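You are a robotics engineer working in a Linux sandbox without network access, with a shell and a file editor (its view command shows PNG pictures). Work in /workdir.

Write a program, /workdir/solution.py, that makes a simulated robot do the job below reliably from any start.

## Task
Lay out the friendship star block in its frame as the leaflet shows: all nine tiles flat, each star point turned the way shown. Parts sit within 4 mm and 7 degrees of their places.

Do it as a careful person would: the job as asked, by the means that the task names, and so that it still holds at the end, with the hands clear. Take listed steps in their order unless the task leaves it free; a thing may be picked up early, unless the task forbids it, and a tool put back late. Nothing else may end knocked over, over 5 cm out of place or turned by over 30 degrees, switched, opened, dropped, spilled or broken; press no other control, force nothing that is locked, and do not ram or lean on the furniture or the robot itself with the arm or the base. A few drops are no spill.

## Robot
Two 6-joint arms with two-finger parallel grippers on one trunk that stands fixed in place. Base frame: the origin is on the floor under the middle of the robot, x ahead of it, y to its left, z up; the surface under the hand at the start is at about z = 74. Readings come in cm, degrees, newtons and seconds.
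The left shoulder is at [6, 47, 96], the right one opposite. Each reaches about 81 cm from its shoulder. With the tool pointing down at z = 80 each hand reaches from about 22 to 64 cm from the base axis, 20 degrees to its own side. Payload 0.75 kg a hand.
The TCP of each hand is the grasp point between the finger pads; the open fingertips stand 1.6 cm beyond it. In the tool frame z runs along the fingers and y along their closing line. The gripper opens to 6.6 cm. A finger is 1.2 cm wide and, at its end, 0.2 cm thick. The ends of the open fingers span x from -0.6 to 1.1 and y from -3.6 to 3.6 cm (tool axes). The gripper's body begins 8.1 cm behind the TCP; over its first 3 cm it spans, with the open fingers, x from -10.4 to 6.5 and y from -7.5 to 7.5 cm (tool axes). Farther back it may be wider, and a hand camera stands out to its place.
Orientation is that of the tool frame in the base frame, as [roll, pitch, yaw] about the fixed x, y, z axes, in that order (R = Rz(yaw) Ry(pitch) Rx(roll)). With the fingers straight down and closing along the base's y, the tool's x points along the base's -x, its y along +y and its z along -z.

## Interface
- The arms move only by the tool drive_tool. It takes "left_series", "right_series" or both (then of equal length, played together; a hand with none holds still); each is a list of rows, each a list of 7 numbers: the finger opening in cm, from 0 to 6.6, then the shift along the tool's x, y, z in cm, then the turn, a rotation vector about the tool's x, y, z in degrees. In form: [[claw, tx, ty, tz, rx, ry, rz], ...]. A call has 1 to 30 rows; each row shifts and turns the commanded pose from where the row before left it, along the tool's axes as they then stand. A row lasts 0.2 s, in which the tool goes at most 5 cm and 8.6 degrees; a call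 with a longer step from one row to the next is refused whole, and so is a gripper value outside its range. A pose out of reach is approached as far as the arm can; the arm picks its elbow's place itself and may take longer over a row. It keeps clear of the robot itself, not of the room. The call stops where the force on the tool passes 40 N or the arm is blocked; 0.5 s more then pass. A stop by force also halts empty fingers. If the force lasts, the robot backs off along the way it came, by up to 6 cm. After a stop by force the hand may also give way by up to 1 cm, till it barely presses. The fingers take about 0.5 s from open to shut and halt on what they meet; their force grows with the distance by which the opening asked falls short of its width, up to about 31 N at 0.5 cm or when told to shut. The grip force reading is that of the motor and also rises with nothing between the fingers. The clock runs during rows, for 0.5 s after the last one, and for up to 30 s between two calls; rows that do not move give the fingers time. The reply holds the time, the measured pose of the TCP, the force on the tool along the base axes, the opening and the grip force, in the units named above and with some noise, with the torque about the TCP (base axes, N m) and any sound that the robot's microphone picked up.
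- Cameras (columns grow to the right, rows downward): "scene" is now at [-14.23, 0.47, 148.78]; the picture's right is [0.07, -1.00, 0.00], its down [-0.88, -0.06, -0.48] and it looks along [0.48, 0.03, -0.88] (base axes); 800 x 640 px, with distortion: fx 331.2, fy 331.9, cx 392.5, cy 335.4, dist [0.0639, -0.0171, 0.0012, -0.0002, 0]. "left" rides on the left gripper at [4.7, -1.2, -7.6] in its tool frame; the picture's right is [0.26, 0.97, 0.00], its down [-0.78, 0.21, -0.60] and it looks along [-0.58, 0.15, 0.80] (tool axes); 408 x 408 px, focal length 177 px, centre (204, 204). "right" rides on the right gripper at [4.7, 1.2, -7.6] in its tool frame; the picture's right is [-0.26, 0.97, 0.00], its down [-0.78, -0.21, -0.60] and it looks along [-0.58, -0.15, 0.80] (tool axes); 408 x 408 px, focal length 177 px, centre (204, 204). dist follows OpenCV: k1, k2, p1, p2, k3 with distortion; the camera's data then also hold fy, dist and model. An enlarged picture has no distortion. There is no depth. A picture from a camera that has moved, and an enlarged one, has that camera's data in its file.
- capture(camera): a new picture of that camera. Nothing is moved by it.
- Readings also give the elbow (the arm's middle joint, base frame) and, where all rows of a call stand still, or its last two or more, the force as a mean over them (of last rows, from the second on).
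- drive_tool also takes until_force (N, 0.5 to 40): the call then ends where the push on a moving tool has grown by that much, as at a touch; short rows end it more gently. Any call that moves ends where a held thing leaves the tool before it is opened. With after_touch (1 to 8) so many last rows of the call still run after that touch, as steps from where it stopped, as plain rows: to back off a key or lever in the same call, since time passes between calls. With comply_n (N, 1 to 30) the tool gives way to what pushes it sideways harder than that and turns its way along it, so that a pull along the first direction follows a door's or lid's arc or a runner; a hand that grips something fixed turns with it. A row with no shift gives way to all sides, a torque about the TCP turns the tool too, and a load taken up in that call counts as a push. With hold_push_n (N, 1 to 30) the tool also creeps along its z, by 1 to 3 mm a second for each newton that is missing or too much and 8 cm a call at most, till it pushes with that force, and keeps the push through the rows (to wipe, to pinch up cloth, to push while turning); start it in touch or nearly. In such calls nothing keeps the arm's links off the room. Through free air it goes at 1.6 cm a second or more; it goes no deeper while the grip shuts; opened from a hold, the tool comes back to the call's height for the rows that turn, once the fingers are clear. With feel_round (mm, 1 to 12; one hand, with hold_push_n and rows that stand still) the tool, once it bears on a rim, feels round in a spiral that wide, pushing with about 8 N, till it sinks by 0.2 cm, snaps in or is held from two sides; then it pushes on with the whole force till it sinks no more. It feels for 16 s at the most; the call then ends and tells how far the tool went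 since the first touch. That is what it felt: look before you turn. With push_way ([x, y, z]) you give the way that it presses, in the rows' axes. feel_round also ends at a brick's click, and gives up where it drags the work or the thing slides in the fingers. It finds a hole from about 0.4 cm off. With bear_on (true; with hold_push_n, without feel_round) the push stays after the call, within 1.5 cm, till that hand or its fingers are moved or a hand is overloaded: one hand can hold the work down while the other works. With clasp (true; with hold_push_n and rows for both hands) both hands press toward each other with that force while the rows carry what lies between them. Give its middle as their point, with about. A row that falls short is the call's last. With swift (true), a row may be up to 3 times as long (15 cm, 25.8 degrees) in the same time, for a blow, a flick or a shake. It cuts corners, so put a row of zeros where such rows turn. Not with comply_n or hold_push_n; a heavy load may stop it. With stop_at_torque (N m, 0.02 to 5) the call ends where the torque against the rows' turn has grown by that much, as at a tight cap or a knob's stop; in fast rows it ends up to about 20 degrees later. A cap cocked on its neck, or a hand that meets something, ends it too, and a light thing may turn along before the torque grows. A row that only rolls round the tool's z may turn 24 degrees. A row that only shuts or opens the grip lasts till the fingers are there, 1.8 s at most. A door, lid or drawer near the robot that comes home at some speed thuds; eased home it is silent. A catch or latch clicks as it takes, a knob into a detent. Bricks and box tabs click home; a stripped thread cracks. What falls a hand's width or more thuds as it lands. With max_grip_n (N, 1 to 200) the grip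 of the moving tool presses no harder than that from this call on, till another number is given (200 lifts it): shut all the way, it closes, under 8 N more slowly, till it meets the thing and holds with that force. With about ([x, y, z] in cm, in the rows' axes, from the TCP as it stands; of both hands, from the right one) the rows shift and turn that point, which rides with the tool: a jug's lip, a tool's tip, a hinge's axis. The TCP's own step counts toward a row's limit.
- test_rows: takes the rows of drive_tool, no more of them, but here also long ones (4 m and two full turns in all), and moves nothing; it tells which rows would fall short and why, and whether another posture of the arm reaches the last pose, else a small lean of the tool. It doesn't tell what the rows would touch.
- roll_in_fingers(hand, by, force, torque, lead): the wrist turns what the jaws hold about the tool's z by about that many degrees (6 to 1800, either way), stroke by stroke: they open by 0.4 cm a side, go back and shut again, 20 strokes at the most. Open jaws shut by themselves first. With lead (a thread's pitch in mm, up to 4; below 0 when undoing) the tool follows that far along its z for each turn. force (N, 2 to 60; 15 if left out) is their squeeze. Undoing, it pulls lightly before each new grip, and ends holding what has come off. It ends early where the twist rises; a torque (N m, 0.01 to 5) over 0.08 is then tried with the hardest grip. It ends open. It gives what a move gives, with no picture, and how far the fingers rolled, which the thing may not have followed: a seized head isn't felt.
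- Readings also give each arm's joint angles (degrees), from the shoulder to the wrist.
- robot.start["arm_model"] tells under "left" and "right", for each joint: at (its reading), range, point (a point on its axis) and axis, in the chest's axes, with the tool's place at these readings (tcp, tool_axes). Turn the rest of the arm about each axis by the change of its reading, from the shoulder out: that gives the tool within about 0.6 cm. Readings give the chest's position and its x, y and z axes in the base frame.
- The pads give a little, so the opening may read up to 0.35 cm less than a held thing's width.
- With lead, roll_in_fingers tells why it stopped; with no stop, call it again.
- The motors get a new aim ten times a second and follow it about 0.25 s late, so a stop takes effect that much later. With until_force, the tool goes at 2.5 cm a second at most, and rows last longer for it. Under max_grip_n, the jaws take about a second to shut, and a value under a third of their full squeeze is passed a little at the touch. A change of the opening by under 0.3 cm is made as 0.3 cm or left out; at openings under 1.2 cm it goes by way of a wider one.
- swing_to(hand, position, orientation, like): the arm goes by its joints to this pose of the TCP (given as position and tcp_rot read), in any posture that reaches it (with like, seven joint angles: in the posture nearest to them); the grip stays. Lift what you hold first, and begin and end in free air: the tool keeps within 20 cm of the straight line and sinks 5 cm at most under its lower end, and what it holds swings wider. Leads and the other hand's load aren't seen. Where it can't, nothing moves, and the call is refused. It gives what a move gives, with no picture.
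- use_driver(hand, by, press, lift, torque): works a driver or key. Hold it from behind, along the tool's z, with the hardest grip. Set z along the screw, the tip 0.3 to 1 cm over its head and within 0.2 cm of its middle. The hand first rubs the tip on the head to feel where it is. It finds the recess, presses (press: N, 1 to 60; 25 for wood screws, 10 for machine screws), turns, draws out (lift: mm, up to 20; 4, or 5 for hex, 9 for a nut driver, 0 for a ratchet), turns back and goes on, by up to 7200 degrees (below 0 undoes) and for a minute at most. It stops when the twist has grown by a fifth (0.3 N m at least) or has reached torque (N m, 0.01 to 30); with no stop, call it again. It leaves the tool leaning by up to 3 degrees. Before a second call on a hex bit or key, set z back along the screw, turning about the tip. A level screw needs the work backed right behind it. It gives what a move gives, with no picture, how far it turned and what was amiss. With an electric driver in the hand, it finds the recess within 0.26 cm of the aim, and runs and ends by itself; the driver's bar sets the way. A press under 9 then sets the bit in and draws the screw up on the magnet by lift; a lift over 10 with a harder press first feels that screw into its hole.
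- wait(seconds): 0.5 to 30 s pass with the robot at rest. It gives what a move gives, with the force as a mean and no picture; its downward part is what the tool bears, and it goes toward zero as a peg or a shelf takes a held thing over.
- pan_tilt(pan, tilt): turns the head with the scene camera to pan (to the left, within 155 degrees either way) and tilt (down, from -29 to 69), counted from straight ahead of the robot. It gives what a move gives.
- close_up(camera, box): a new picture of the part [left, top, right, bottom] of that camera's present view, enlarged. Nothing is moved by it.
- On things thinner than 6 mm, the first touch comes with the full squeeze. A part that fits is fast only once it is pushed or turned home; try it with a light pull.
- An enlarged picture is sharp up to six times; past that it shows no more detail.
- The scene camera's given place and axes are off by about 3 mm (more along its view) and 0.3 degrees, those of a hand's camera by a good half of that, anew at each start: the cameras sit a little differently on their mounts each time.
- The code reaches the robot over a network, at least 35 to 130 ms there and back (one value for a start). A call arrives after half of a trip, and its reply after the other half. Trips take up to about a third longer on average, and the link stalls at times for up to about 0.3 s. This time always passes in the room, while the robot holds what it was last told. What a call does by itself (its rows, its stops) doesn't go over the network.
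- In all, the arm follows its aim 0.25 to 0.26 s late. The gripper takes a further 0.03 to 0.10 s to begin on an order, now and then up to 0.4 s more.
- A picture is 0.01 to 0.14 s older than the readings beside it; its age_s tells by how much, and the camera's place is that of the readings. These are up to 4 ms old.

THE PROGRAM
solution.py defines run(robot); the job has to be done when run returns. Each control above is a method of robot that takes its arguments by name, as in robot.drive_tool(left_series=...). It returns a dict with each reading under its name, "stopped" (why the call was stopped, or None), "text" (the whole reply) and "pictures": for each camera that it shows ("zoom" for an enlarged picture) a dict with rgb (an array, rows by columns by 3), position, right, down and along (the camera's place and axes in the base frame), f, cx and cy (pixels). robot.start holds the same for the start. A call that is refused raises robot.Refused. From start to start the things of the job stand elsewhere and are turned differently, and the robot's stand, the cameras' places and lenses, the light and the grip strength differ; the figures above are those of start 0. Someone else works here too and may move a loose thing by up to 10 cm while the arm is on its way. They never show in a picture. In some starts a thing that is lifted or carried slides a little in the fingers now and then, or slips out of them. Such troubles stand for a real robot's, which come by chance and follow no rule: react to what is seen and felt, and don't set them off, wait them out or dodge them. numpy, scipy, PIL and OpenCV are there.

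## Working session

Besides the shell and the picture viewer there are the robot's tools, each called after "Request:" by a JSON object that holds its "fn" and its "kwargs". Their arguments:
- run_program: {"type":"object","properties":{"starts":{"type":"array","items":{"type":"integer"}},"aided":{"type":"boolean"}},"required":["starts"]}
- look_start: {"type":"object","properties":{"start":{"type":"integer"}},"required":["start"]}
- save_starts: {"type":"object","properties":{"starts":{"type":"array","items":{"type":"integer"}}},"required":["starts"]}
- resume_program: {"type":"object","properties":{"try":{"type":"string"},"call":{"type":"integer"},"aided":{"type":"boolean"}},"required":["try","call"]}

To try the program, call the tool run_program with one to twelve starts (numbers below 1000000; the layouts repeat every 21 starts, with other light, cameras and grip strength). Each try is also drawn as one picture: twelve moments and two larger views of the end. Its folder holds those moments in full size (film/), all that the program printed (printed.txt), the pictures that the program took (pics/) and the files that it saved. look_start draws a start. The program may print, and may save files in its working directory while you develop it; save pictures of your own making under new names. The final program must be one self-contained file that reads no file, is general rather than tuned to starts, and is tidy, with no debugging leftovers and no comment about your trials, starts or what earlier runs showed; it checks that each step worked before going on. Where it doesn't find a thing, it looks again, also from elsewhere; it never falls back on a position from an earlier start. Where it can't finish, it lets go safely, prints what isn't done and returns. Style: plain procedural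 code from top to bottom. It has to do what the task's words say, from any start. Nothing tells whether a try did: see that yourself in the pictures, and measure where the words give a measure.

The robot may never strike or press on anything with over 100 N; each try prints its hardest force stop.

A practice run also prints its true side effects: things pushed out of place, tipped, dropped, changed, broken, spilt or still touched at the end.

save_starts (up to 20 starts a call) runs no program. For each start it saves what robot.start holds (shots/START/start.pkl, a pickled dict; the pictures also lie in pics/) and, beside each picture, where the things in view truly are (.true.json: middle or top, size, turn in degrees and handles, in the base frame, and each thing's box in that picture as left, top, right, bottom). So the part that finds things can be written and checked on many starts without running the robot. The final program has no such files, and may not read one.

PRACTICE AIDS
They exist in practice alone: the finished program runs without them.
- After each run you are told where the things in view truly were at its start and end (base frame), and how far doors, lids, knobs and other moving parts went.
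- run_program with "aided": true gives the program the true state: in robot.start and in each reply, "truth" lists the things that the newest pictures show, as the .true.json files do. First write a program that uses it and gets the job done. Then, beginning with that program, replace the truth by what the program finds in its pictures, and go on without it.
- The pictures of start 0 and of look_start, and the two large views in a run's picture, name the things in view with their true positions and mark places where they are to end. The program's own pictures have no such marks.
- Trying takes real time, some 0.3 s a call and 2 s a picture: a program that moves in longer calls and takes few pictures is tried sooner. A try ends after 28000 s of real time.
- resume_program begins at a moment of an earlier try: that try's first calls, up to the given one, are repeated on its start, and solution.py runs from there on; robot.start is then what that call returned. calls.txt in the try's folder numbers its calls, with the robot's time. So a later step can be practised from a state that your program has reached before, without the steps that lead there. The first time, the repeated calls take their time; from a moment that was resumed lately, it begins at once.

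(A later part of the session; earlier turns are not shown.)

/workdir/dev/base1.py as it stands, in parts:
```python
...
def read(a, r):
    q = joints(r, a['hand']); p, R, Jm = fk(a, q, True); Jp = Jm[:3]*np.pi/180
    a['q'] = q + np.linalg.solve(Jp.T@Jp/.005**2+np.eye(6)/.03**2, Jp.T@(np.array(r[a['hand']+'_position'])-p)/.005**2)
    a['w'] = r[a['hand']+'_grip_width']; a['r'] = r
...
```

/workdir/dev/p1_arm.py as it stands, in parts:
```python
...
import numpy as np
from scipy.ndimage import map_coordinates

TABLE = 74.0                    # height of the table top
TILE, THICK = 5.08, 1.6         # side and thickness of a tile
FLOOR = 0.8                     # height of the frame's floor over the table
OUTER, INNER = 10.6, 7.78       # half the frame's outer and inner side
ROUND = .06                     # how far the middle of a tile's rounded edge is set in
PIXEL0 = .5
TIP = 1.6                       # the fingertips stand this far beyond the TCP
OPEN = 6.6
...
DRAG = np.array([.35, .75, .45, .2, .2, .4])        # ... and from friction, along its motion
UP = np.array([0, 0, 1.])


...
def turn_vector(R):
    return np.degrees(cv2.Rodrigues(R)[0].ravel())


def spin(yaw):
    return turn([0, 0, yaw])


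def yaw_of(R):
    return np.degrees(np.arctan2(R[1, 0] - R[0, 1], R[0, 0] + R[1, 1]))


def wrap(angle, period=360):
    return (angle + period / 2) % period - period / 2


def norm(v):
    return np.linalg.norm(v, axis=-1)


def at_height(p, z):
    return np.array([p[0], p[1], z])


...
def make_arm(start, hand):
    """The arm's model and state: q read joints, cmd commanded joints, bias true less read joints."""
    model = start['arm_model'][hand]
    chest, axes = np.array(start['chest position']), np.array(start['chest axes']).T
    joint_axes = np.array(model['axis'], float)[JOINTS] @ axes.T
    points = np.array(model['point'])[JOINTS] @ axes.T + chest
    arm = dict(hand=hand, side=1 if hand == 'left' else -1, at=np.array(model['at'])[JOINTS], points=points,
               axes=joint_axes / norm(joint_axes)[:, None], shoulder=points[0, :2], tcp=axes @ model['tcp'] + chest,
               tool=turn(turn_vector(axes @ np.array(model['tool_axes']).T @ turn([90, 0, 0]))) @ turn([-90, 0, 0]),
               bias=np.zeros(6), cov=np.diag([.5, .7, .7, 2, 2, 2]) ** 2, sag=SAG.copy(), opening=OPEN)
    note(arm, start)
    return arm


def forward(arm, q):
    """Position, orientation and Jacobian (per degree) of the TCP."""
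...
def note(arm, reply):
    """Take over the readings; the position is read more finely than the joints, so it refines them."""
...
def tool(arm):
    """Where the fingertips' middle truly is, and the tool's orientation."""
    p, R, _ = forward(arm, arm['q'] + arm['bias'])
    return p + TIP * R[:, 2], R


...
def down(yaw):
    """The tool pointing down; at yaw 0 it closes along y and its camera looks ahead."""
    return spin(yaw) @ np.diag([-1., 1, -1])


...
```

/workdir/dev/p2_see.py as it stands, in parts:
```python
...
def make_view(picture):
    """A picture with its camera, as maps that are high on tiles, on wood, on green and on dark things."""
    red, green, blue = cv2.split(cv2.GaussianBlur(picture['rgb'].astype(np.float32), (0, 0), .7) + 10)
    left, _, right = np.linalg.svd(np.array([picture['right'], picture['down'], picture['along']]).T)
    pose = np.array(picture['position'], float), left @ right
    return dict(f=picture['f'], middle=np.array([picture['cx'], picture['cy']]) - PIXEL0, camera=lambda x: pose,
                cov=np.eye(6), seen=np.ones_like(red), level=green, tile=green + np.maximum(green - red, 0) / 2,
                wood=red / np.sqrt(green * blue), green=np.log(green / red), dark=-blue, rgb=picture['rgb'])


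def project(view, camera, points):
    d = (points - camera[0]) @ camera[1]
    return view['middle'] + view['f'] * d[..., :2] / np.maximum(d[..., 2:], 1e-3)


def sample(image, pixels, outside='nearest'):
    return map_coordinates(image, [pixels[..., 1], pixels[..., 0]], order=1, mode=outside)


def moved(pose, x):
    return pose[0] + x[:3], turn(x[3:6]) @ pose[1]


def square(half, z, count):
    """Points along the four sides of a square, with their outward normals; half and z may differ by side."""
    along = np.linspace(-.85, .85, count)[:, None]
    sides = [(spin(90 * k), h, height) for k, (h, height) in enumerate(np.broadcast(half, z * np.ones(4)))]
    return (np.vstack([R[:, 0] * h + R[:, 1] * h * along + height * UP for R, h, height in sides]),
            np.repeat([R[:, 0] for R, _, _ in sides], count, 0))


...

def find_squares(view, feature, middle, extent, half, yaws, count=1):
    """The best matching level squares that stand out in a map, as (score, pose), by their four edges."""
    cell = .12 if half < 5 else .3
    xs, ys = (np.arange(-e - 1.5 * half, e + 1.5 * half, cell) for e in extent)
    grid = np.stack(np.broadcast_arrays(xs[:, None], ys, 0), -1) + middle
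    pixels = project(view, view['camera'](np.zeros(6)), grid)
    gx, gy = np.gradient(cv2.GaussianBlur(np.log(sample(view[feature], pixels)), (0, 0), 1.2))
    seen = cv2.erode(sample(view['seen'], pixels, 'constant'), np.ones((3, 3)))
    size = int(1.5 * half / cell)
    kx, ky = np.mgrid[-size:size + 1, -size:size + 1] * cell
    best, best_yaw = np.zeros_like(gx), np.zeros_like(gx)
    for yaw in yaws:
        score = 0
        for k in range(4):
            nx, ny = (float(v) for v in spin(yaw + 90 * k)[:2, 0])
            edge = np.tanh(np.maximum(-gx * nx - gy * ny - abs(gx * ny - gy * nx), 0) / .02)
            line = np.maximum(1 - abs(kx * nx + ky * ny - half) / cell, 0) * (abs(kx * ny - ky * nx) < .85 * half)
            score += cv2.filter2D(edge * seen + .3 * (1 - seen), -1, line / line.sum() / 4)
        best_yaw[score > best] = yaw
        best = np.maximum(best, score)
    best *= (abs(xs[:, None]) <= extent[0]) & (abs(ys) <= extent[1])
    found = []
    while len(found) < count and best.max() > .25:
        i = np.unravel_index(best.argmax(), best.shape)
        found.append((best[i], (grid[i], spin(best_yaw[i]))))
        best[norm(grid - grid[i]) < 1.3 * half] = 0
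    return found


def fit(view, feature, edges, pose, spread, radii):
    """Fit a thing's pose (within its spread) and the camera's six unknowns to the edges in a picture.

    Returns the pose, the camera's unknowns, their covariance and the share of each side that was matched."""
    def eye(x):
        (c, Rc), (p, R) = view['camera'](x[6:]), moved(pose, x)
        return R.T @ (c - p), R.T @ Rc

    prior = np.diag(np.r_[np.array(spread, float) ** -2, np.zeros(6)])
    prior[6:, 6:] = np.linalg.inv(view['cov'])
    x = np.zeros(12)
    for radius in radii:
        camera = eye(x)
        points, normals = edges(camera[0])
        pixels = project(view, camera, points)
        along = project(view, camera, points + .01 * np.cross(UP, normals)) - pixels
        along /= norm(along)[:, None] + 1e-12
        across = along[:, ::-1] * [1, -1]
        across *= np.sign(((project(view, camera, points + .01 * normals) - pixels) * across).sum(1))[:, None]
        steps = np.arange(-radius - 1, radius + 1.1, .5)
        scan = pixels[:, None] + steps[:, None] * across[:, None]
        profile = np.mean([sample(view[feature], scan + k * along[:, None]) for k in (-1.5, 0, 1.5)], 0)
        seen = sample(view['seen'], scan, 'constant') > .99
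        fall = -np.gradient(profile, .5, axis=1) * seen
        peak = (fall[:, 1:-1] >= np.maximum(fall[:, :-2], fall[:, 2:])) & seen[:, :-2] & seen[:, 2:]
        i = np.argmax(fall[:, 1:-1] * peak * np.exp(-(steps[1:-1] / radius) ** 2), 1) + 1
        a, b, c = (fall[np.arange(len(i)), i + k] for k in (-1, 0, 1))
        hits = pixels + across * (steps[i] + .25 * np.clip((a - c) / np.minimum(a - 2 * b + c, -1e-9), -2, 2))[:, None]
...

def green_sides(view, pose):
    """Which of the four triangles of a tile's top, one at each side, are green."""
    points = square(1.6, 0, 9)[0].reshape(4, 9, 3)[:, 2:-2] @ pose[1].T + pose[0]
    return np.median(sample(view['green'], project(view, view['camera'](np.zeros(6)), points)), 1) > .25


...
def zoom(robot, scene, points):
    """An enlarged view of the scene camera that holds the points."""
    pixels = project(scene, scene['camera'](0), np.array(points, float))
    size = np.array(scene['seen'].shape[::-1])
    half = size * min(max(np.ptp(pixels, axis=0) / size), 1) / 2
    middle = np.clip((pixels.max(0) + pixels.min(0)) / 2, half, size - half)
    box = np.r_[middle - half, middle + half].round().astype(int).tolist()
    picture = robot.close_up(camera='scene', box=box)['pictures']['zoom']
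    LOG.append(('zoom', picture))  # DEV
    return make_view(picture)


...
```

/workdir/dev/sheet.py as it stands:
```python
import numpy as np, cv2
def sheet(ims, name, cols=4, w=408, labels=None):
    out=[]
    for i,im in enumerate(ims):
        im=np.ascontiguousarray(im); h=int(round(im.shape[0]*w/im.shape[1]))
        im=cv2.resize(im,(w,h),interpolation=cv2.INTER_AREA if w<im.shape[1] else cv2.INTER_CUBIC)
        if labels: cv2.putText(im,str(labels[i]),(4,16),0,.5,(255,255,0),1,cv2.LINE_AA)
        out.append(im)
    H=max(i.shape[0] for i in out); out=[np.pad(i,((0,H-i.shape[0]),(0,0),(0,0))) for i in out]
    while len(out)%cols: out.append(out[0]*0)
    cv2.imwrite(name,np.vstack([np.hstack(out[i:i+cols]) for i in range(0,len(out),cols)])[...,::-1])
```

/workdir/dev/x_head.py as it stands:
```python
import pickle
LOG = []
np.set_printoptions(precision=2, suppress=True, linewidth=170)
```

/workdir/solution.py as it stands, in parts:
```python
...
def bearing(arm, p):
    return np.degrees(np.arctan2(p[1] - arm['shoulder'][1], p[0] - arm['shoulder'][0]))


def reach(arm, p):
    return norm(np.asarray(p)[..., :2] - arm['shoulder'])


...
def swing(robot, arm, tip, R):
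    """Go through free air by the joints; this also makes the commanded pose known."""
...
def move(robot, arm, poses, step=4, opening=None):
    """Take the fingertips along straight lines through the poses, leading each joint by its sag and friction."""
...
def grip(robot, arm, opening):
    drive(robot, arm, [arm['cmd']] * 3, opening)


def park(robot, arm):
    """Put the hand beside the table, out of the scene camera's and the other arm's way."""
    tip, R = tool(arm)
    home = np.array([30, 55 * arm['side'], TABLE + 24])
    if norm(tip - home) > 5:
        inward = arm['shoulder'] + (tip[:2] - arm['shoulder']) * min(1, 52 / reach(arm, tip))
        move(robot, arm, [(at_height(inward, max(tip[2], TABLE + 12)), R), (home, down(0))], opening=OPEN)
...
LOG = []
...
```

```bash
cd /workdir && python - <<'E'
s=open('/workdir/dev/p2_see.py').read()
old=s[s.index("def square("):s.index("def find_squares")]
new='''def square(half, z):
    """The four sides of a level square, anticlockwise, as pairs of end points; half and z may differ by side."""
    return np.array([np.array([[h, -.85 * h, height], [h, .85 * h, height]]) @ spin(90 * k).T
                     for k, (h, height) in enumerate(np.broadcast(half, z * np.ones(4)))])


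def tile_edges(eye):
    """The rounded border of a tile's top; a tile's origin is the middle of its top."""
    return square(TILE / 2 - ROUND, -ROUND)


def frame_edges(eye):
    """The outline of the frame's chamfered rim as seen from the eye; the frame's origin is on the table."""
    profile = np.array([[OUTER, 0], [OUTER, RIM - .27], [OUTER - .27, RIM]])
    across = np.array([[eye[0]], [eye[1]], [-eye[0]], [-eye[1]]])
    return square(*profile[np.argmax((profile[:, 0] - across) / (eye[2] - profile[:, 1]), 1)].T)


def finger_edges(width, back):
    """The outline of the two fingers in the tool frame, from their tips to so far back."""
    tips, slopes = np.array([[.82, .19, TIP], [.075, -.124, TIP]]), np.array([[.154, .639, -1], [-.359, .096, -1]])
    outer, inner = np.stack([tips + .3 * slopes, tips + back * slopes], 1) + [0, width / 2, 0]
    return np.array([outer[::-1], inner, outer * [1, -1, 1], inner[::-1] * [1, -1, 1]])


'''
s=s.replace(old,new)
s=s.replace('''        points, normals = edges(camera[0])
        pixels = project(view, camera, points)
        along = project(view, camera, points + .01 * np.cross(UP, normals)) - pixels
        along /= norm(along)[:, None] + 1e-12
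        across = along[:, ::-1] * [1, -1]
        across *= np.sign(((project(view, camera, points + .01 * normals) - pixels) * across).sum(1))[:, None]
''','''        starts, ends = edges(camera[0]).transpose(1, 0, 2)
        points = np.linspace(starts, ends, count, axis=1).reshape(-1, 3)
        pixels = project(view, camera, points)
        along = project(view, camera, points + .001 * np.repeat(ends - starts, count, 0)) - pixels
        along /= norm(along)[:, None] + 1e-12
        across = along[:, ::-1] * [-1, 1]
''')
s=s.replace("    x = np.zeros(12)\n","    x, count = np.zeros(12), 50 if edges is frame_edges else 18\n")
s=s.replace("points = square(1.6, 0, 9)[0].reshape(4, 9, 3)[:, 2:-2] @ pose[1].T + pose[0]","points = np.linspace(*square(1.7, 0).transpose(1, 0, 2), 11, axis=1)[:, 2:-2] @ pose[1].T + pose[0]")
s=s.replace("camera=lambda x: pose,\n                cov=np.eye(6),","\n                camera=lambda x: (pose[0] + pose[1] @ x[:3], pose[1]), cov=np.diag([.1, .1, 1.2, 1, 1, 1]) ** 2,\n               ")
s=s.replace("scene['camera'](0)","scene['camera'](np.zeros(6))")
s+='''

def hide(view, camera, points):
    """Mark the part of a picture that a convex body covers."""
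    hull = cv2.convexHull(project(view, camera, points.reshape(-1, 3)).round().astype(np.int32))
    cv2.fillConvexPoly(view['seen'], hull, 0)
    cv2.polylines(view['seen'], [hull], True, 0, 7)


def calibrate(arm, picture):
    """Find from the fingers' outline how the hand camera truly sits on its mount. Tells whether that worked."""
    view = make_view(picture)
    (c, Rc), (p, R, _) = view['camera'](np.zeros(6)), forward(arm, arm['q'])
    arm['mount'] = R.T @ (c - p), R.T @ Rc
    view['camera'] = lambda x: arm['mount']
    pose, _, _, shares = fit(view, 'dark', lambda eye: finger_edges(arm['width'], 3), (np.zeros(3), np.eye(3)),
                             [.25, .2, .35, .01, .01, .01], (8, 5, 3, 2, 2))
    if shares.min() > .6:
        arm['mount'] = arm['mount'][0] - pose[0], arm['mount'][1]
    print('calibrated', arm['hand'], arm['mount'][0], shares, arm['width'])  # DEV
    return shares.min() > .6


def hand_view(arm, picture):
    """A hand camera's picture without the fingers; the camera's unknowns are changes of the joints' bias."""
    def camera(x):
        p, R, _ = forward(arm, arm['q'] + arm['bias'] + x)
        return p + R @ arm['mount'][0], R @ arm['mount'][1]

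    if not arm['calibrated'] and arm['opening'] == OPEN:
        arm['calibrated'] = calibrate(arm, picture)
    arm['cov'] += np.diag([.1, .1, .1, .15, .15, .15] + .004 * abs(arm['q'] - arm['seen_at'])) ** 2
    arm['seen_at'] = arm['q']
    view = dict(make_view(picture), camera=camera, cov=arm['cov'])
    for finger in finger_edges(arm['width'], 6.5).reshape(2, 4, 3):
        hide(view, arm['mount'], np.vstack([finger, finger + [0, 0, .3]]))
    return view
'''
open('/workdir/dev/p2_see.py','w').write(s)
s=open('/workdir/dev/p1_arm.py').read()
s=s.replace("OUTER, INNER = 10.6, 7.78       # half the frame's outer and inner side","OUTER, INNER = 10.6, 7.78       # half the frame's outer and inner side\nRIM = 1.6                       # height of the frame's rim over the table")
s=s.replace("    note(arm, start)\n","    note(arm, start)\n    arm.update(seen_at=arm['q'], calibrated=calibrate(arm, start['pictures'][hand]))\n")
open('/workdir/dev/p1_arm.py','w').write(s)
E
cat dev/p1_arm.py dev/x_head.py dev/p2_see.py > dev/lib.py
cat > dev/t8.py <<'E'
import sys,time; sys.path.insert(0,'dev')
from lib import *
from sheet import sheet
out=[]
def dr(v):
    im=(v['rgb']*(.6+.4*v['seen'][...,None])+40*(1-v['seen'][...,None])*[0,0,1]).astype(np.uint8)
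    for u in v['dbg'][2]:
        if abs(u).max()<1e3: cv2.circle(im,tuple((u*16).astype(int)),10,(255,0,0),-1,cv2.LINE_AA,4)
    return im
for s in (1,3):
    L=pickle.load(open(f'runs/008_start{s}/log.pkl','rb')); st=L[0][1] if L[0][0]=='start' else [e[1] for e in L if e[0]=='start'][0]
    a=make_arm(st,'right'); make_arm(st,'left')
    for e in L:
        if e[0]!='pic': continue
        tag,r,p=e[1:]; note(a,r); T=p['truth']; a['opening']=0
        v=hand_view(a,p['pictures']['right']); tip,R=tool(a)
        if tag in('over','up','t_carry','t_down','t_up'):
            t=[t for t in T if 'frame' in t['name']][0]; c=at_height(t['centre'],TABLE)
            (sc,pose),=find_squares(v,'wood',c+1.2*UP,(3,3),OUTER-.1,t['yaw']+np.arange(-9,10,1.5))
            pose,x,cov,sh=fit(v,'dark',frame_edges,(at_height(pose[0],TABLE),pose[1]),[.8,.8,.01,.01,.01,2],(14,9,5,3,2,2))
        elif tag in('t_high','t_over'):
            t=min(T,key=lambda t:norm(t['centre']-tip)); c=at_height(t['centre'],75.6)
            (sc,pose),=find_squares(v,'tile',c,(3,3),TILE/2-ROUND,t['yaw']+np.arange(-12,13,3))
            pose,x,cov,sh=fit(v,'tile',tile_edges,(at_height(pose[0],75.6),pose[1]),[.8,.8,.01,.01,.01,2],(6,4,3,2,2))
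        elif tag=='t_lift': pose=None
        else: continue
        if pose:
            if sh.mean()>.5: a['bias']=a['bias']+x; a['cov']=cov
            print('%-8s %.2f'%(tag,sc),sh,(pose[0]-c)[:2],'%.1f'%wrap(yaw_of(pose[1])-t['yaw'],90),a['bias'],'dz %.2f'%(tool(a)[0]-forward(a,a['q'])[0]+1.6*UP)[2])
            if tag in('t_over','t_down'): out.append(dr(v))
        if tag in('t_lift','t_carry','t_down'):
            v['camera']=lambda x:a['mount']
            pose,x,cov,sh=fit(v,'tile',tile_edges,(np.array([0,0,1.]),down(0)),[.7,.05,.4,.5,5,.5],(10,7,4,3,2,2))
            print('     held',sh,pose[0],turn_vector(pose[1]@down(0)),a['width'])
            if tag=='t_carry': out.append(dr(v))
sheet(out[:6]+out[9:15],'tmp/a.png',4,390)
E
python dev/t8.py
```

```text
calibrated right [ 4.66  1.41 -7.16] [0.67 1.   1.   1.  ] 6.59
calibrated left [ 4.66 -1.32 -7.56] [0.5  0.39 0.11 0.94] 6.59
over     0.57 [0.   1.   0.76 1.  ] [-0.12  0.1 ] 3.3 [-0.08 -0.4  -0.07  0.23 -0.41  0.32] dz 0.36
up       0.67 [0.   1.   0.84 1.  ] [0.24 0.16] 2.9 [-0.11 -0.45 -0.02 -0.12 -0.57  1.15] dz 0.33
t_high   1.00 [1. 1. 1. 1.] [ 0.28 -0.28] 2.9 [-0.07 -0.36  0.06 -0.25 -0.7   1.2 ] dz 0.24
t_over   1.00 [1. 1. 1. 1.] [ 0.23 -0.26] 3.0 [-0.1  -0.26  0.   -0.11 -0.48  1.18] dz 0.20
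     held [0.5  0.   0.28 1.  ] [ 0.19 -0.03  1.16] [-0.    3.43 -0.2 ] 4.99
t_carry  0.52 [1. 0. 1. 1.] [ 0.5  -0.41] 2.5 [-0.3  -0.53  0.01  0.14 -0.61  1.18] dz 0.45
     held [0.67 0.5  0.28 0.44] [ 0.18 -0.07  1.11] [ 0.11  1.42 -0.34] 4.99
t_down   0.46 [0.   0.   1.   0.93] [ 0.85 -0.51] 1.7 [-0.3  -0.53  0.01  0.14 -0.61  1.18] dz 0.45
     held [1.   1.   1.   0.55] [ 0.24 -0.04  1.47] [-0.02  0.23 -0.21] 4.95
t_up     0.58 [1.   0.   0.87 1.  ] [ 0.43 -0.47] 2.9 [-0.43 -0.56 -0.03  0.28 -0.49  0.74] dz 0.49
t_high   1.00 [0.89 1.   1.   1.  ] [ 0.13 -0.36] 3.0 [-0.45 -0.45  0.26  0.34 -0.52  0.72] dz 0.18
t_over   1.00 [1. 1. 1. 1.] [ 0.   -0.39] 3.2 [-0.47 -0.31  0.2   0.39 -0.29  0.75] dz 0.12
     held [0.39 0.   0.28 0.5 ] [ 0.22 -0.    1.04] [ 0.01  2.65 -0.02] 4.99
t_carry  0.55 [1. 0. 1. 1.] [ 0.71 -0.69] 2.7 [-0.57 -0.54  0.12  0.41 -0.52  0.61] dz 0.45
     held [0.83 0.78 1.   0.6 ] [ 0.21 -0.04  1.41] [ 0.08 -0.11 -0.47] 4.95
t_down   0.49 [1.   0.   1.   0.86] [ 0.97 -0.71] 2.7 [-0.73 -0.44  0.03  0.45 -0.66  0.42] dz 0.40
     held [1.   0.89 1.   0.7 ] [ 0.21 -0.04  1.38] [ 0.09 -0.12 -0.58] 4.95
t_up     0.62 [1. 0. 1. 1.] [ 0.99 -0.63] 2.7 [-0.82 -0.48 -0.04  0.47 -0.67  0.31] dz 0.47
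t_high   1.00 [1. 1. 1. 1.] [ 0.28 -0.88] 2.4 [-0.82 -0.31  0.02  0.49 -0.51  0.23] dz 0.28
t_over   1.00 [1. 1. 1. 1.] [ 0.27 -0.77] 2.7 [-0.81 -0.19  0.01  0.5  -0.38  0.2 ] dz 0.17
     held [0.56 0.29 0.28 0.4 ] [-0.27 -0.01  1.11] [ 0.1  -3.15 -0.13] 4.99
t_carry  0.47 [0.62 0.   1.   0.96] [ 1.22 -0.86] 3.1 [-0.84 -0.32 -0.1   0.47 -0.45 -0.08] dz 0.38
     held [0.72 0.33 0.28 0.38] [-0.06 -0.08  0.84] [ 0.16 -0.78 -0.24] 4.99
t_down   0.44 [0.73 0.   0.   1.  ] [ 1.46 -0.86] 3.1 [-0.84 -0.32 -0.1   0.47 -0.45 -0.08] dz 0.38
     held [0.61 0.56 0.33 0.56] [-0.26 -0.04  1.17] [ 0.13 -4.   -0.38] 4.99
t_up     0.55 [0.76 0.   1.   1.  ] [ 1.36 -0.72] 3.0 [-0.86 -0.42 -0.19  0.55 -0.55 -0.12] dz 0.52
calibrated right [ 4.85  1.27 -7.58] [0.11 1.   1.   1.  ] 6.6
calibrated left [ 4.74 -1.33 -7.56] [1.   1.   0.33 1.  ] 6.6
over     0.60 [0.94 1.   0.   1.  ] [ 0.8  -0.62] -2.3 [-0.07 -0.3  -0.06 -0.27 -0.62  0.56] dz 0.29
up       0.69 [0.94 1.   0.   1.  ] [ 0.99 -0.67] -2.6 [-0.08 -0.35  0.03 -0.56 -0.96  0.78] dz 0.24
t_high   1.00 [1. 1. 1. 1.] [ 0.49 -0.47] -2.6 [-0.1  -0.35  0.08 -0.55 -1.14  0.88] dz 0.19
t_over   1.00 [1. 1. 1. 1.] [ 0.62 -0.42] -2.4 [-0.1  -0.25  0.17 -0.61 -1.62  1.05] dz 0.10
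     held [0.61 0.57 0.83 0.5 ] [0.02 0.01 1.27] [-0.16  3.97  0.37] 4.97
t_carry  0.51 [0.9  1.   0.83 0.  ] [ 1.33 -0.33] -3.3 [-0.18 -0.27  0.12 -1.01 -1.67  1.8 ] dz 0.19
     held [0.72 1.   1.   1.  ] [ 0.03 -0.01  1.11] [-0.09  1.98  0.79] 4.97
t_down   0.47 [0.95 0.82 0.   0.  ] [ 1.75 -0.4 ] -4.8 [-0.18 -0.27  0.12 -1.01 -1.67  1.8 ] dz 0.20
     held [1.   0.88 1.   1.  ] [ 0.01 -0.01  1.09] [-0.09  0.31  0.69] 4.97
t_up     0.56 [0.94 1.   1.   0.  ] [ 1.38 -0.39] -2.8 [-0.21 -0.28  0.08 -1.04 -1.56  1.19] dz 0.20
t_high   0.76 [0.89 0.67 1.   0.72] [ 0.75 -0.49] -2.7 [-0.21 -0.29  0.08 -1.04 -1.61  1.25] dz 0.12
t_over   0.71 [1.   0.5  0.67 0.67] [ 0.69 -0.44] -2.6 [-0.22 -0.2   0.15 -1.02 -1.85  1.29] dz 0.06
     held [0.17 0.38 0.78 0.6 ] [ 0.38 -0.03  1.43] [-0.09  3.12  0.29] 4.97
t_carry  0.55 [0.96 1.   1.   0.  ] [ 1.13 -0.42] -3.5 [-0.38 -0.23  0.04 -0.77 -1.56  1.37] dz 0.21
     held [0.89 0.71 1.   0.9 ] [0.1  0.02 1.26] [-0.3  0.4  0.8] 4.97
t_down   0.49 [1.   0.85 1.   0.  ] [ 1.23 -0.48] -2.9 [-0.46 -0.13 -0.03 -0.81 -1.54  0.76] dz 0.15
     held [1.  1.  1.  0.9] [ 0.11 -0.    1.23] [-0.24  0.49  0.92] 4.97
t_up     0.62 [1. 1. 1. 0.] [ 1.23 -0.49] -2.5 [-0.51 -0.16 -0.12 -0.71 -1.46  0.26] dz 0.20
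t_high   1.00 [1.   0.89 1.   1.  ] [ 0.71 -0.75] -2.2 [-0.53 -0.09 -0.07 -0.7  -1.32  0.39] dz 0.10
t_over   1.00 [1.   1.   1.   0.94] [ 0.61 -0.75] -2.2 [-0.55 -0.01 -0.11 -0.69 -1.11  0.5 ] dz 0.06
     held [0.61 0.57 0.83 0.89] [-0.13  0.01  1.01] [-0.08  0.66  0.01] 4.97
t_carry  0.52 [1.   0.81 1.   0.  ] [ 1.15 -0.6 ] -2.4 [-0.55 -0.06 -0.22 -0.75 -1.28  0.04] dz 0.17
     held [0.89 0.57 0.94 0.44] [0.16 0.02 0.87] [-0.21 -6.06  0.51] 4.97
t_down   0.46 [0.83 0.82 0.89 0.  ] [ 1.19 -0.71] -3.0 [-0.7  -0.02 -0.25 -0.74 -1.29  0.42] dz 0.17
     held [0.61 1.   1.   0.89] [-0.15  0.02  1.01] [-0.13 -0.71  0.43] 4.97
t_up     0.59 [1.   1.   0.85 0.  ] [ 1.67 -0.53] -3.1 [-0.8   0.49  0.06 -0.71 -1.15  0.44] dz -0.54
```

View /workdir/tmp/a.png

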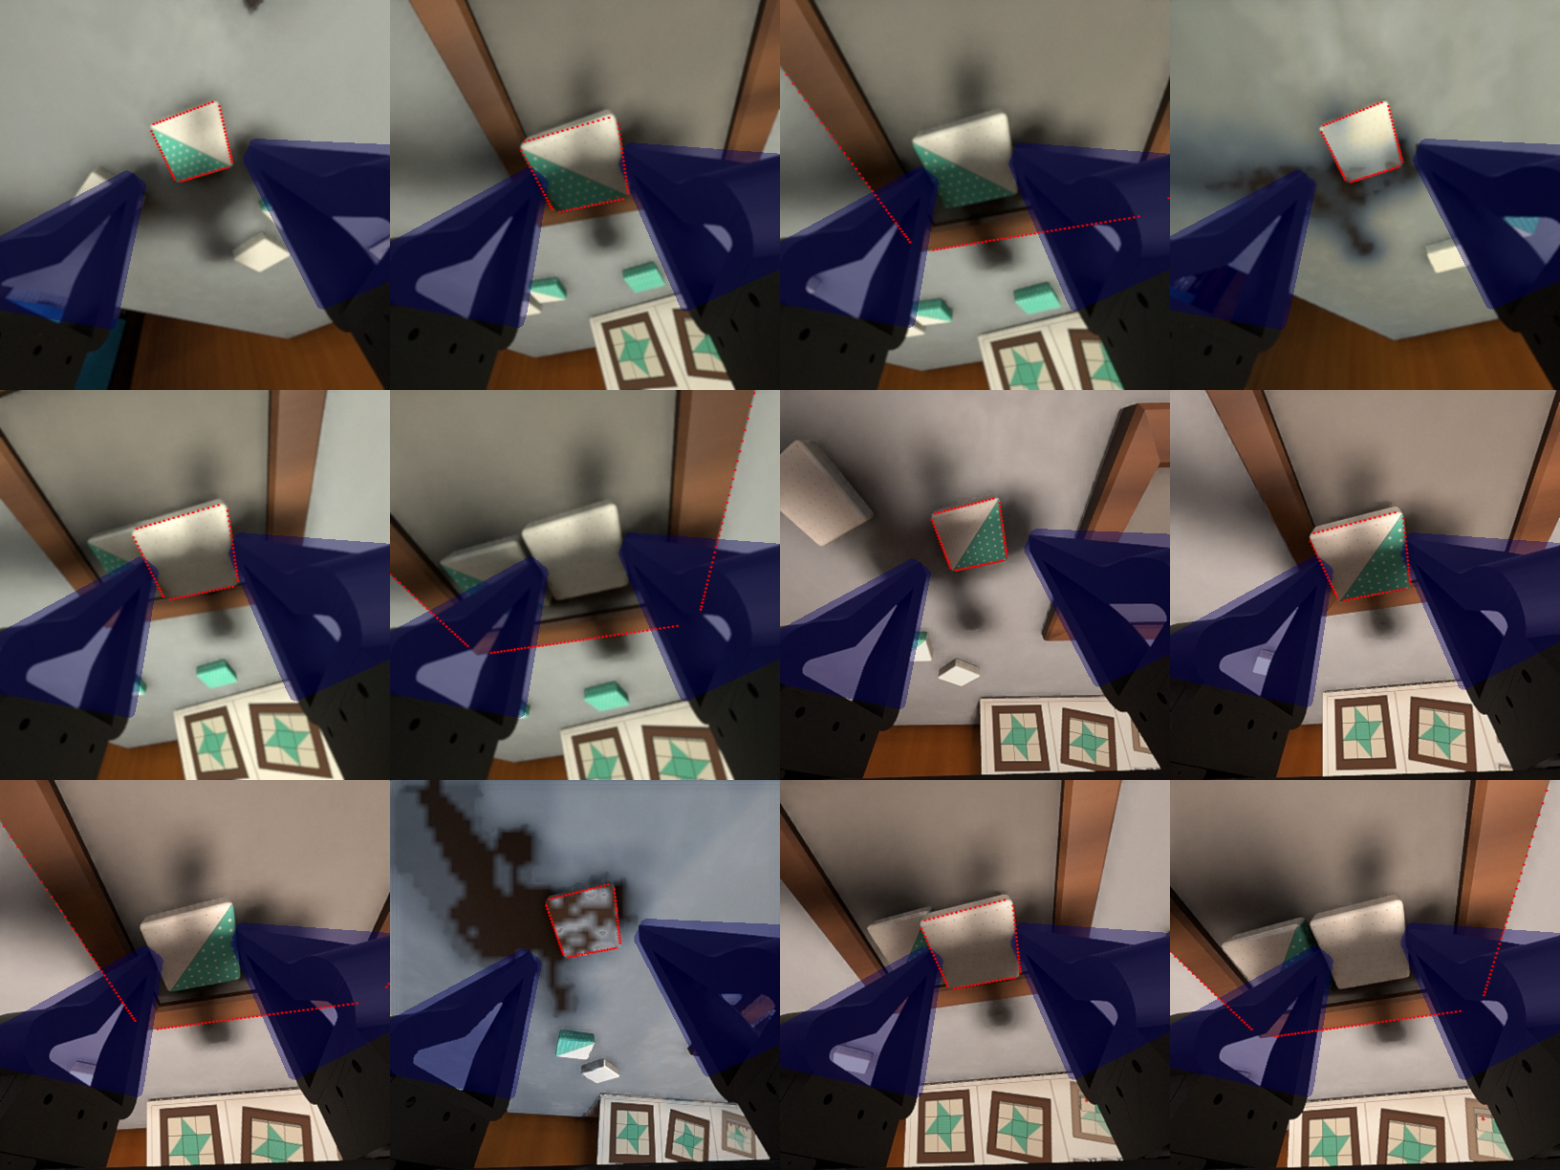

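```bash
cd /workdir && python - <<'E'
s=open('/workdir/dev/p2_see.py').read()
old=s[s.index("def fit("):s.index("def green_sides")]
new='''def scan_edges(view, feature, edges, eye, x, radius):
    """How steeply a map falls across a model's edges, within a radius of where they are expected.

    Returns the offsets in pixels, the fall and the visibility by edge point and offset, and how x shifts the points."""
    camera = eye(x)
    starts, ends = edges(camera[0]).transpose(1, 0, 2)
    count = 50 if edges is frame_edges else 18
    points = np.linspace(starts, ends, count, axis=1).reshape(-1, 3)
    pixels = project(view, camera, points)
    along = project(view, camera, points + .001 * np.repeat(ends - starts, count, 0)) - pixels
    along /= norm(along)[:, None] + 1e-12
    across = along[:, ::-1] * [-1, 1]
    offsets = np.arange(-radius - 1, radius + 1.1, .5)
    scan = pixels[:, None] + offsets[:, None] * across[:, None]
    profile = np.mean([sample(view[feature], scan + k * along[:, None]) for k in (-1.5, 0, 1.5)], 0)
    seen = sample(view['seen'], scan, 'constant') > .99
    level = sample(view['level'], scan)[:, abs(offsets) < 4].mean(1, keepdims=True)
    J = np.array([((project(view, eye(x + d), points) - pixels) * across).sum(1) for d in 1e-3 * np.eye(12)]).T * 1e3
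    view['dbg'] = 0, 0, pixels  # DEV
    return offsets, -np.gradient(profile, .5, axis=1) * seen / level, seen, J * seen.any(1)[:, None]


def fit(view, feature, edges, pose, spread):
    """Fit a thing's pose (within its spread) and the camera's six unknowns to the edges in a picture.

    Returns the pose, the camera's unknowns, their covariance and the share of each edge that was matched."""
    def eye(x):
        (c, Rc), (p, R) = view['camera'](x[6:]), moved(pose, x)
        return R.T @ (c - p), R.T @ Rc

    cov = block_diag(np.diag(spread) ** 2, view['cov'])
    prior, root = np.linalg.inv(cov), np.linalg.cholesky(cov)
    x = np.zeros(12)
    for scale, radius, blur in (1.3, 45, 5), (.4, 20, 2), (.13, 8, 1):
        offsets, fall, _, J = scan_edges(view, feature, edges, eye, x, radius)
        response = gaussian_filter1d(maximum_filter1d(np.tanh(np.maximum(fall, 0) / .05), 2 * blur + 1), blur)
        steps = scale * TRIALS @ root.T
        columns = np.clip((steps @ J.T - offsets[0]) * 2 + .5, 0, len(offsets) - 1).astype(int)
        score = response[np.arange(len(J)), columns].mean(1) - .002 * ((x + steps) @ prior * (x + steps)).sum(1)
        x = x + steps[score.argmax()]
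    for radius in 5, 3, 2, 2:
        offsets, fall, seen, J = scan_edges(view, feature, edges, eye, x, radius)
        peak = (fall[:, 1:-1] >= np.maximum(fall[:, :-2], fall[:, 2:])) & seen[:, :-2] & seen[:, 2:]
        i = np.argmax(fall[:, 1:-1] * peak * np.exp(-(offsets[1:-1] / radius) ** 2), 1) + 1
        a, b, c = (fall[np.arange(len(i)), i + k] for k in (-1, 0, 1))
        hits = offsets[i] + .25 * np.clip((a - c) / np.minimum(a - 2 * b + c, -1e-9), -2, 2)
        good = peak[np.arange(len(i)), i - 1] & (b > .012)
        x0 = x
        for _ in range(5):
            miss = J @ (x - x0) - hits
            weight = good * np.tanh(b / .04) / (1 + (miss / (.4 * radius)) ** 2) ** 2
            information = prior + J.T @ (J * weight[:, None])
            x = x - np.linalg.solve(information, J.T @ (weight * miss) + prior @ x)
    sides = len(edges(eye(x)[0]))
    matched = (good & (abs(miss) < 1)).reshape(sides, -1).sum(1)
    shares = matched / np.maximum(seen[:, len(offsets) // 2].reshape(sides, -1).sum(1), 6)
    view['miss'] = [np.median(m[g]) if g.any() else np.nan for m, g in zip(miss.reshape(sides, -1), good.reshape(sides, -1))]  # DEV
    return moved(pose, x), x[6:], np.linalg.inv(information)[6:, 6:], shares


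'''
s=s.replace(old,new)
old=s[s.index("def tile_edges("):s.index("def frame_edges")]
new='''def top_edges(eye):
    """The middle of the rounded border of a tile's top; a tile's origin is the middle of its top."""
    return square(TILE / 2 - .3 * ROUND, -.3 * ROUND)


def tile_edges(eye):
    """The outline of a tile as seen from the eye, and the border of its top over the sides that show."""
    slant = np.arctan2(TILE / 2 - np.array([eye[0], eye[1], -eye[0], -eye[1]]), eye[2])
    z = np.where(slant > 0, -ROUND, ROUND - THICK) + ROUND * np.sin(slant)
    return np.vstack([square(TILE / 2 - ROUND * (1 - np.cos(slant)), z), top_edges(eye)[slant < -.15]])


'''
s=s.replace(old,new)
s=s.replace("[.25, .2, .35, .01, .01, .01], (8, 5, 3, 2, 2))","[.25, .2, .35, .2, .2, .2])")
open('/workdir/dev/p2_see.py','w').write(s)
s=open('/workdir/dev/p1_arm.py').read()
s=s.replace("from scipy.ndimage import map_coordinates","from scipy.linalg import block_diag\nfrom scipy.ndimage import gaussian_filter1d, map_coordinates, maximum_filter1d")
s=s.replace("ROUND = .06                     # how far the middle of a tile's rounded edge is set in","ROUND = .25                     # radius of a tile's rounded edges")
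s=s.replace("UP = np.array([0, 0, 1.])","UP = np.array([0, 0, 1.])\nTRIALS = np.vstack([np.zeros(12), np.random.default_rng(0).normal(size=(5000, 12))])   # steps that a fit tries")
open('/workdir/dev/p1_arm.py','w').write(s)
s=open('/workdir/dev/p2_see.py').read()
s=s.replace("    sides = len(edges(eye(x)[0]))\n","    sides = len(J) // (50 if edges is frame_edges else 18)\n").replace("shares, arm['width'])  # DEV","shares, np.array(view['miss']), arm['width'])  # DEV")
open('/workdir/dev/p2_see.py','w').write(s)
s=open('/workdir/dev/t8.py').read()
import re
s=re.sub(r"            \(sc,pose\),=find_squares.*\n","            sc=0;pose=(c,spin(t['yaw']))\n",s)
s=re.sub(r",\(\d+(,\d+)+\)\)\n",")\n",s)
s=s.replace("[.7,.05,.4,.5,5,.5]","[.3,.05,.3,.5,2,.5]").replace("print('     held',sh,pose[0]","print('     held',sh,np.array(v['miss']),pose[0]").replace("%(tag,sc),sh,","%(tag,sc),sh,np.array(v['miss']),").replace("'%-8s %.2f'%(tag,sc)","'%-8s'%tag").replace("np.array([0,0,1.])","np.array([0,0,1.2])").replace("a['bias'],'dz","'dz")
open('/workdir/dev/t8.py','w').write(s)
E
cat dev/p1_arm.py dev/x_head.py dev/p2_see.py > dev/lib.py; time python dev/t8.py
```

```text
calibrated right [ 4.67  1.41 -7.15] [0.94 1.   1.   1.  ] [ 0.14 -0.02 -0.06  0.01] 6.59
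calibrated left [ 4.66 -1.32 -7.56] [0.17 0.5  0.33 0.67] [-0.38  0.04 -0.03 -0.04] 6.59
over     [0.  1.  0.8 1. ] [  nan -0.    0.03  0.  ] [0.16 0.12] 1.8 dz 0.34
up       [0.   1.   0.84 1.  ] [  nan -0.    0.05 -0.  ] [0.37 0.14] 1.5 dz 0.34
t_high   [1. 1. 1. 1.] [-0.11  0.22 -0.2   0.67] [ 0.3  -0.04] 0.8 dz 0.62
t_over   [1. 0. 1. 1. 0.] [-0.16  2.01 -0.21  0.1    nan] [ 0.29 -0.03] 0.8 dz 0.47
     held [0.33 0.   0.33 0.5  0.39] [ 0.69  1.69  0.9  -0.26 -0.22] [ 0.12 -0.04  1.32] [ 0.12  0.05 -0.14] 4.99
t_carry  [1. 0. 1. 1.] [ 0.03   nan -0.    0.  ] [ 0.14 -0.09] 0.8 dz 0.47
     held [0.67 0.   0.39 0.1  0.44] [ 0.04  1.83  0.4   0.95 -0.6 ] [ 0.1  -0.01  1.3 ] [ 0.08 -0.86 -0.34] 4.99
t_down   [0.   0.   1.   0.93] [  nan   nan -0.01 -0.01] [ 0.21 -0.12] 0.8 dz 0.47
     held [1.   1.12 1.   0.42 1.  ] [-0.01  0.18  0.24 -0.01 -0.11] [ 0.18 -0.05  1.67] [ 0.01 -3.14 -0.29] 4.95
t_up     [1.   0.   0.92 1.  ] [0.    nan 0.05 0.  ] [ 0.11 -0.07] 0.8 dz 0.50
t_high   [0.94 1.   1.   1.  ] [-0.11  0.21 -0.03  0.5 ] [0.64 0.05] 0.2 dz 0.58
t_over   [1.   0.22 1.   1.   0.  ] [-0.29  1.11 -0.53  0.2    nan] [0.54 0.02] 0.7 dz 0.47
     held [0.28 0.   0.44 0.45 0.06] [ 0.85   nan  0.29  0.05 -1.43] [-0.15 -0.01  1.53] [-0.    0.53  0.05] 4.99
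t_carry  [1. 0. 1. 1.] [-0.04   nan -0.02 -0.01] [0.18 0.02] 0.3 dz 0.46
     held [0.83 0.89 1.   0.27 1.  ] [ 0.06  0.11  0.19 -1.03 -0.1 ] [ 0.17 -0.06  1.53] [ 0.16 -2.52 -0.49] 4.95
t_down   [1.   0.   1.   0.86] [-0.02   nan -0.03 -0.01] [0.23 0.08] 0.2 dz 0.41
     held [1.   0.89 1.   0.45 1.  ] [-0.04  0.24  0.08 -0.01 -0.1 ] [ 0.15 -0.06  1.57] [ 0.11 -3.36 -0.63] 4.95
t_up     [1.   0.   0.97 1.  ] [-0.01   nan  0.02 -0.  ] [0.19 0.14] 0.3 dz 0.47
t_high   [1.   0.17 1.   1.   0.  ] [-0.08  1.09 -0.07  0.12   nan] [0.43 0.05] -0.1 dz 0.53
t_over   [1.   0.   0.94 0.   1.  ] [-0.03 -1.32 -0.02   nan -0.07] [0.13 0.17] 0.0 dz 0.34
     held [0.56 0.14 0.28 0.3  0.33] [-0.18  1.27  0.66  0.35 -0.68] [-0.24 -0.    1.02] [ 0.08 -1.39 -0.1 ] 4.99
t_carry  [0.65 0.   1.   1.  ] [ 0.02   nan -0.    0.01] [0.05 0.04] 0.2 dz 0.43
     held [0.83 0.33 0.44 0.38 0.39] [-0.03  1.19  0.87 -0.51 -0.52] [-0.17 -0.09  0.91] [ 0.25 -0.32 -0.45] 4.99
t_down   [0.76 0.   0.   1.  ] [0.03  nan  nan 0.02] [0.09 0.07] 0.2 dz 0.43
     held [0.72 0.   0.44 0.67 0.39] [-0.2   2.25  0.36 -0.02 -0.9 ] [-0.23 -0.    1.03] [ 0.12 -1.65 -0.28] 4.99
t_up     [0.76 0.   1.   1.  ] [0.01  nan 0.   0.01] [0.13 0.13] 0.2 dz 0.51
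calibrated right [ 4.88  1.25 -7.54] [0.61 1.   1.   1.  ] [ 0.67  0.04 -0.16 -0.05] 6.6
calibrated left [ 4.77 -1.18 -7.49] [1.   1.   0.83 1.  ] [-0.14 -0.04  0.48  0.02] 6.6
over     [0.96 1.   0.   1.  ] [ 0.01 -0.01   nan -0.01] [ 0.4  -0.23] -0.5 dz 0.29
up       [0.92 1.   0.   1.  ] [ 0.01  0.01   nan -0.01] [ 0.43 -0.08] -0.2 dz 0.24
t_high   [1. 1. 0. 1. 0.] [0.01 0.04 2.29 0.02  nan] [ 0.48 -0.09] -0.2 dz 0.37
t_over   [0. 1. 1. 1. 1.] [ 1.16 -0.19  0.06 -0.17  0.02] [ 0.24 -0.14] 0.2 dz 0.23
     held [0.67 0.75 0.94 0.33 0.78] [ 0.23 -0.35  0.33 -0.22 -0.41] [-0.13  0.02  1.67] [-0.02 -1.7   0.44] 4.97
t_carry  [0.9  1.   0.83 0.  ] [ 0.04 -0.04 -0.04   nan] [ 0.19 -0.14] 0.4 dz 0.30
     held [0.89 0.83 1.   0.18 1.  ] [ 0.1   0.12  0.14  0.11 -0.14] [-0.09  0.02  1.51] [-0.18 -2.74  0.71] 4.97
t_down   [0.96 0.89 0.   0.  ] [-0.05  0.01   nan   nan] [ 0.25 -0.13] 0.2 dz 0.31
     held [1. 1. 1. 0. 1.] [ 0.06 -0.12  0.18 -1.79 -0.19] [-0.05 -0.01  1.36] [-0.08 -3.04  0.67] 4.97
t_up     [0.97 1.   1.   0.  ] [0.03 0.   0.01  nan] [ 0.19 -0.09] 0.1 dz 0.27
t_high   [0.89 0.89 1.   0.28] [0.3  0.08 0.12 0.14] [ 0.41 -0.02] -0.0 dz 0.29
t_over   [1.   0.61 0.94 0.11 0.67] [-0.18 -0.01 -0.28  1.09  0.03] [ 0.28 -0.01] -0.1 dz 0.19
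     held [0.   0.12 0.89 0.8  0.17] [ 1.36  1.6   0.18 -0.03 -0.61] [ 0.07 -0.01  1.3 ] [-0.06 -0.38  0.24] 4.97
t_carry  [1. 1. 1. 0.] [-0.01 -0.02 -0.02   nan] [0.17 0.07] -0.2 dz 0.21
     held [0.83 0.62 0.83 0.82 0.94] [ 0.23 -0.08  0.44 -0.52 -0.36] [ 0.08 -0.02  1.39] [-0.16 -1.47  0.63] 4.97
t_down   [1.   0.89 1.   0.  ] [-0.02 -0.02 -0.03   nan] [0.2  0.16] -0.2 dz 0.18
     held [1.   1.   0.72 0.9  0.83] [ 0.23 -0.2   0.69 -0.23 -0.39] [ 0.09 -0.04  1.35] [-0.09 -1.16  0.58] 4.97
t_up     [0.97 1.   1.   0.  ] [ 0.01 -0.    0.     nan] [0.2  0.21] -0.1 dz 0.22
t_high   [1. 1. 0. 1. 0.] [ 0.09 -0.02  1.42  0.05 -2.73] [0.83 0.35] 0.1 dz 0.47
t_over   [1.   1.   0.   1.   0.06] [ 0.06 -0.1   2.11 -0.19  0.71] [0.71 0.31] 0.2 dz 0.40
     held [0.78 0.67 0.83 0.6  0.83] [ 0.22 -0.13  0.24 -0.15 -0.15] [-0.2  -0.01  1.26] [-0.01 -2.6   0.29] 4.97
t_carry  [1.   0.85 1.   0.  ] [-0.    0.01 -0.     nan] [0.22 0.18] -0.3 dz 0.23
     held [0.89 0.67 1.   0.3  1.  ] [-0.15  0.03  0.08  0.66 -0.2 ] [-0.18  0.01  1.21] [-0.25 -3.44  0.4 ] 4.97
t_down   [0.83 0.82 0.89 0.  ] [-0.06  0.01  0.01   nan] [0.14 0.1 ] -0.3 dz 0.19
     held [0.61 1.   1.   0.5  1.  ] [ 0.05 -0.09  0.1  -0.24 -0.15] [-0.18 -0.01  1.19] [-0.06 -3.13  0.5 ] 4.97
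t_up     [1.   0.97 0.88 0.  ] [-0.1   0.01 -0.01   nan] [0.43 0.33] -0.1 dz -0.56
real	0m3.248s
user	0m5.528s
sys	0m0.269s
```

```bash
cd /workdir && cat > dev/x2.py <<'E'
def run(robot):
    arms = [make_arm(robot.start, h) for h in ('left', 'right')]
    LOG.append(('start', robot.start))
    for a in arms: swing(robot, a, np.array([30, 55 * a['side'], TABLE + 24]), down(0))
    robot.pan_tilt(pan=0, tilt=48)
    T = robot.capture(camera='scene')['truth']; LOG.append(('truth', T))
    def pic(tag, box=None):
        r = robot.close_up(camera=a['hand'], box=box) if box else robot.capture(camera=a['hand'])
        LOG.append(('pic', tag, a['hand'], a['q'], a['width'], list(r['pictures'].values())[0]))
    def go(p, y, step=2, w=None): move(robot, a, [(np.array(p, float), down(y))], step, w)
    tiles = [t for t in T if 'tile' in t['name']]
    for a in arms:
        t = min(tiles, key=lambda t: reach(a, t['centre'])); c = at_height(t['centre'], 75.6); y = wrap(t['yaw'] - bearing(a, c), 90) + bearing(a, c)
        LOG.append(('tile', a['hand'], t))
        for h in (10, 7, 4, 2):
            go(c + h * UP, y, 4 if h == 10 else 1); pic('tile')
        go(c - .7 * UP, y, 1); pic('around'); grip(robot, a, 0); pic('gripped')
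        go(c + 3 * UP, y); pic('held'); pic('heldzoom', [130, 90, 280, 240] if a['side'] < 0 else [128, 90, 278, 240])
        go(c - 1.5 * UP, y, .7); pic('pressed'); grip(robot, a, OPEN)
        go(c + 3 * UP, y); go(c - 2.4 * UP, y, .7); pic('touch'); go(c + 6 * UP, y)
        if a['side'] < 0:
            f = [t for t in T if 'frame' in t['name']][0]; c = at_height(f['centre'], 74.8); y = wrap(f['yaw'], 90)
            c = c + spin(y) @ [-4, -3, 0]
            if reach(a, c) < 58:
                for h in (12, 8, 5, 2.5, -.8):
                    go(c + h * UP, y, 4 if h == 12 else 1); pic('frame' if h > 0 else 'floor')
                go(c + 6 * UP, y)
        park(robot, a)
    pickle.dump(LOG, open('log.pkl', 'wb'))
E
cat dev/lib.py dev/x2.py > solution.py
```

```text
(no output)
```

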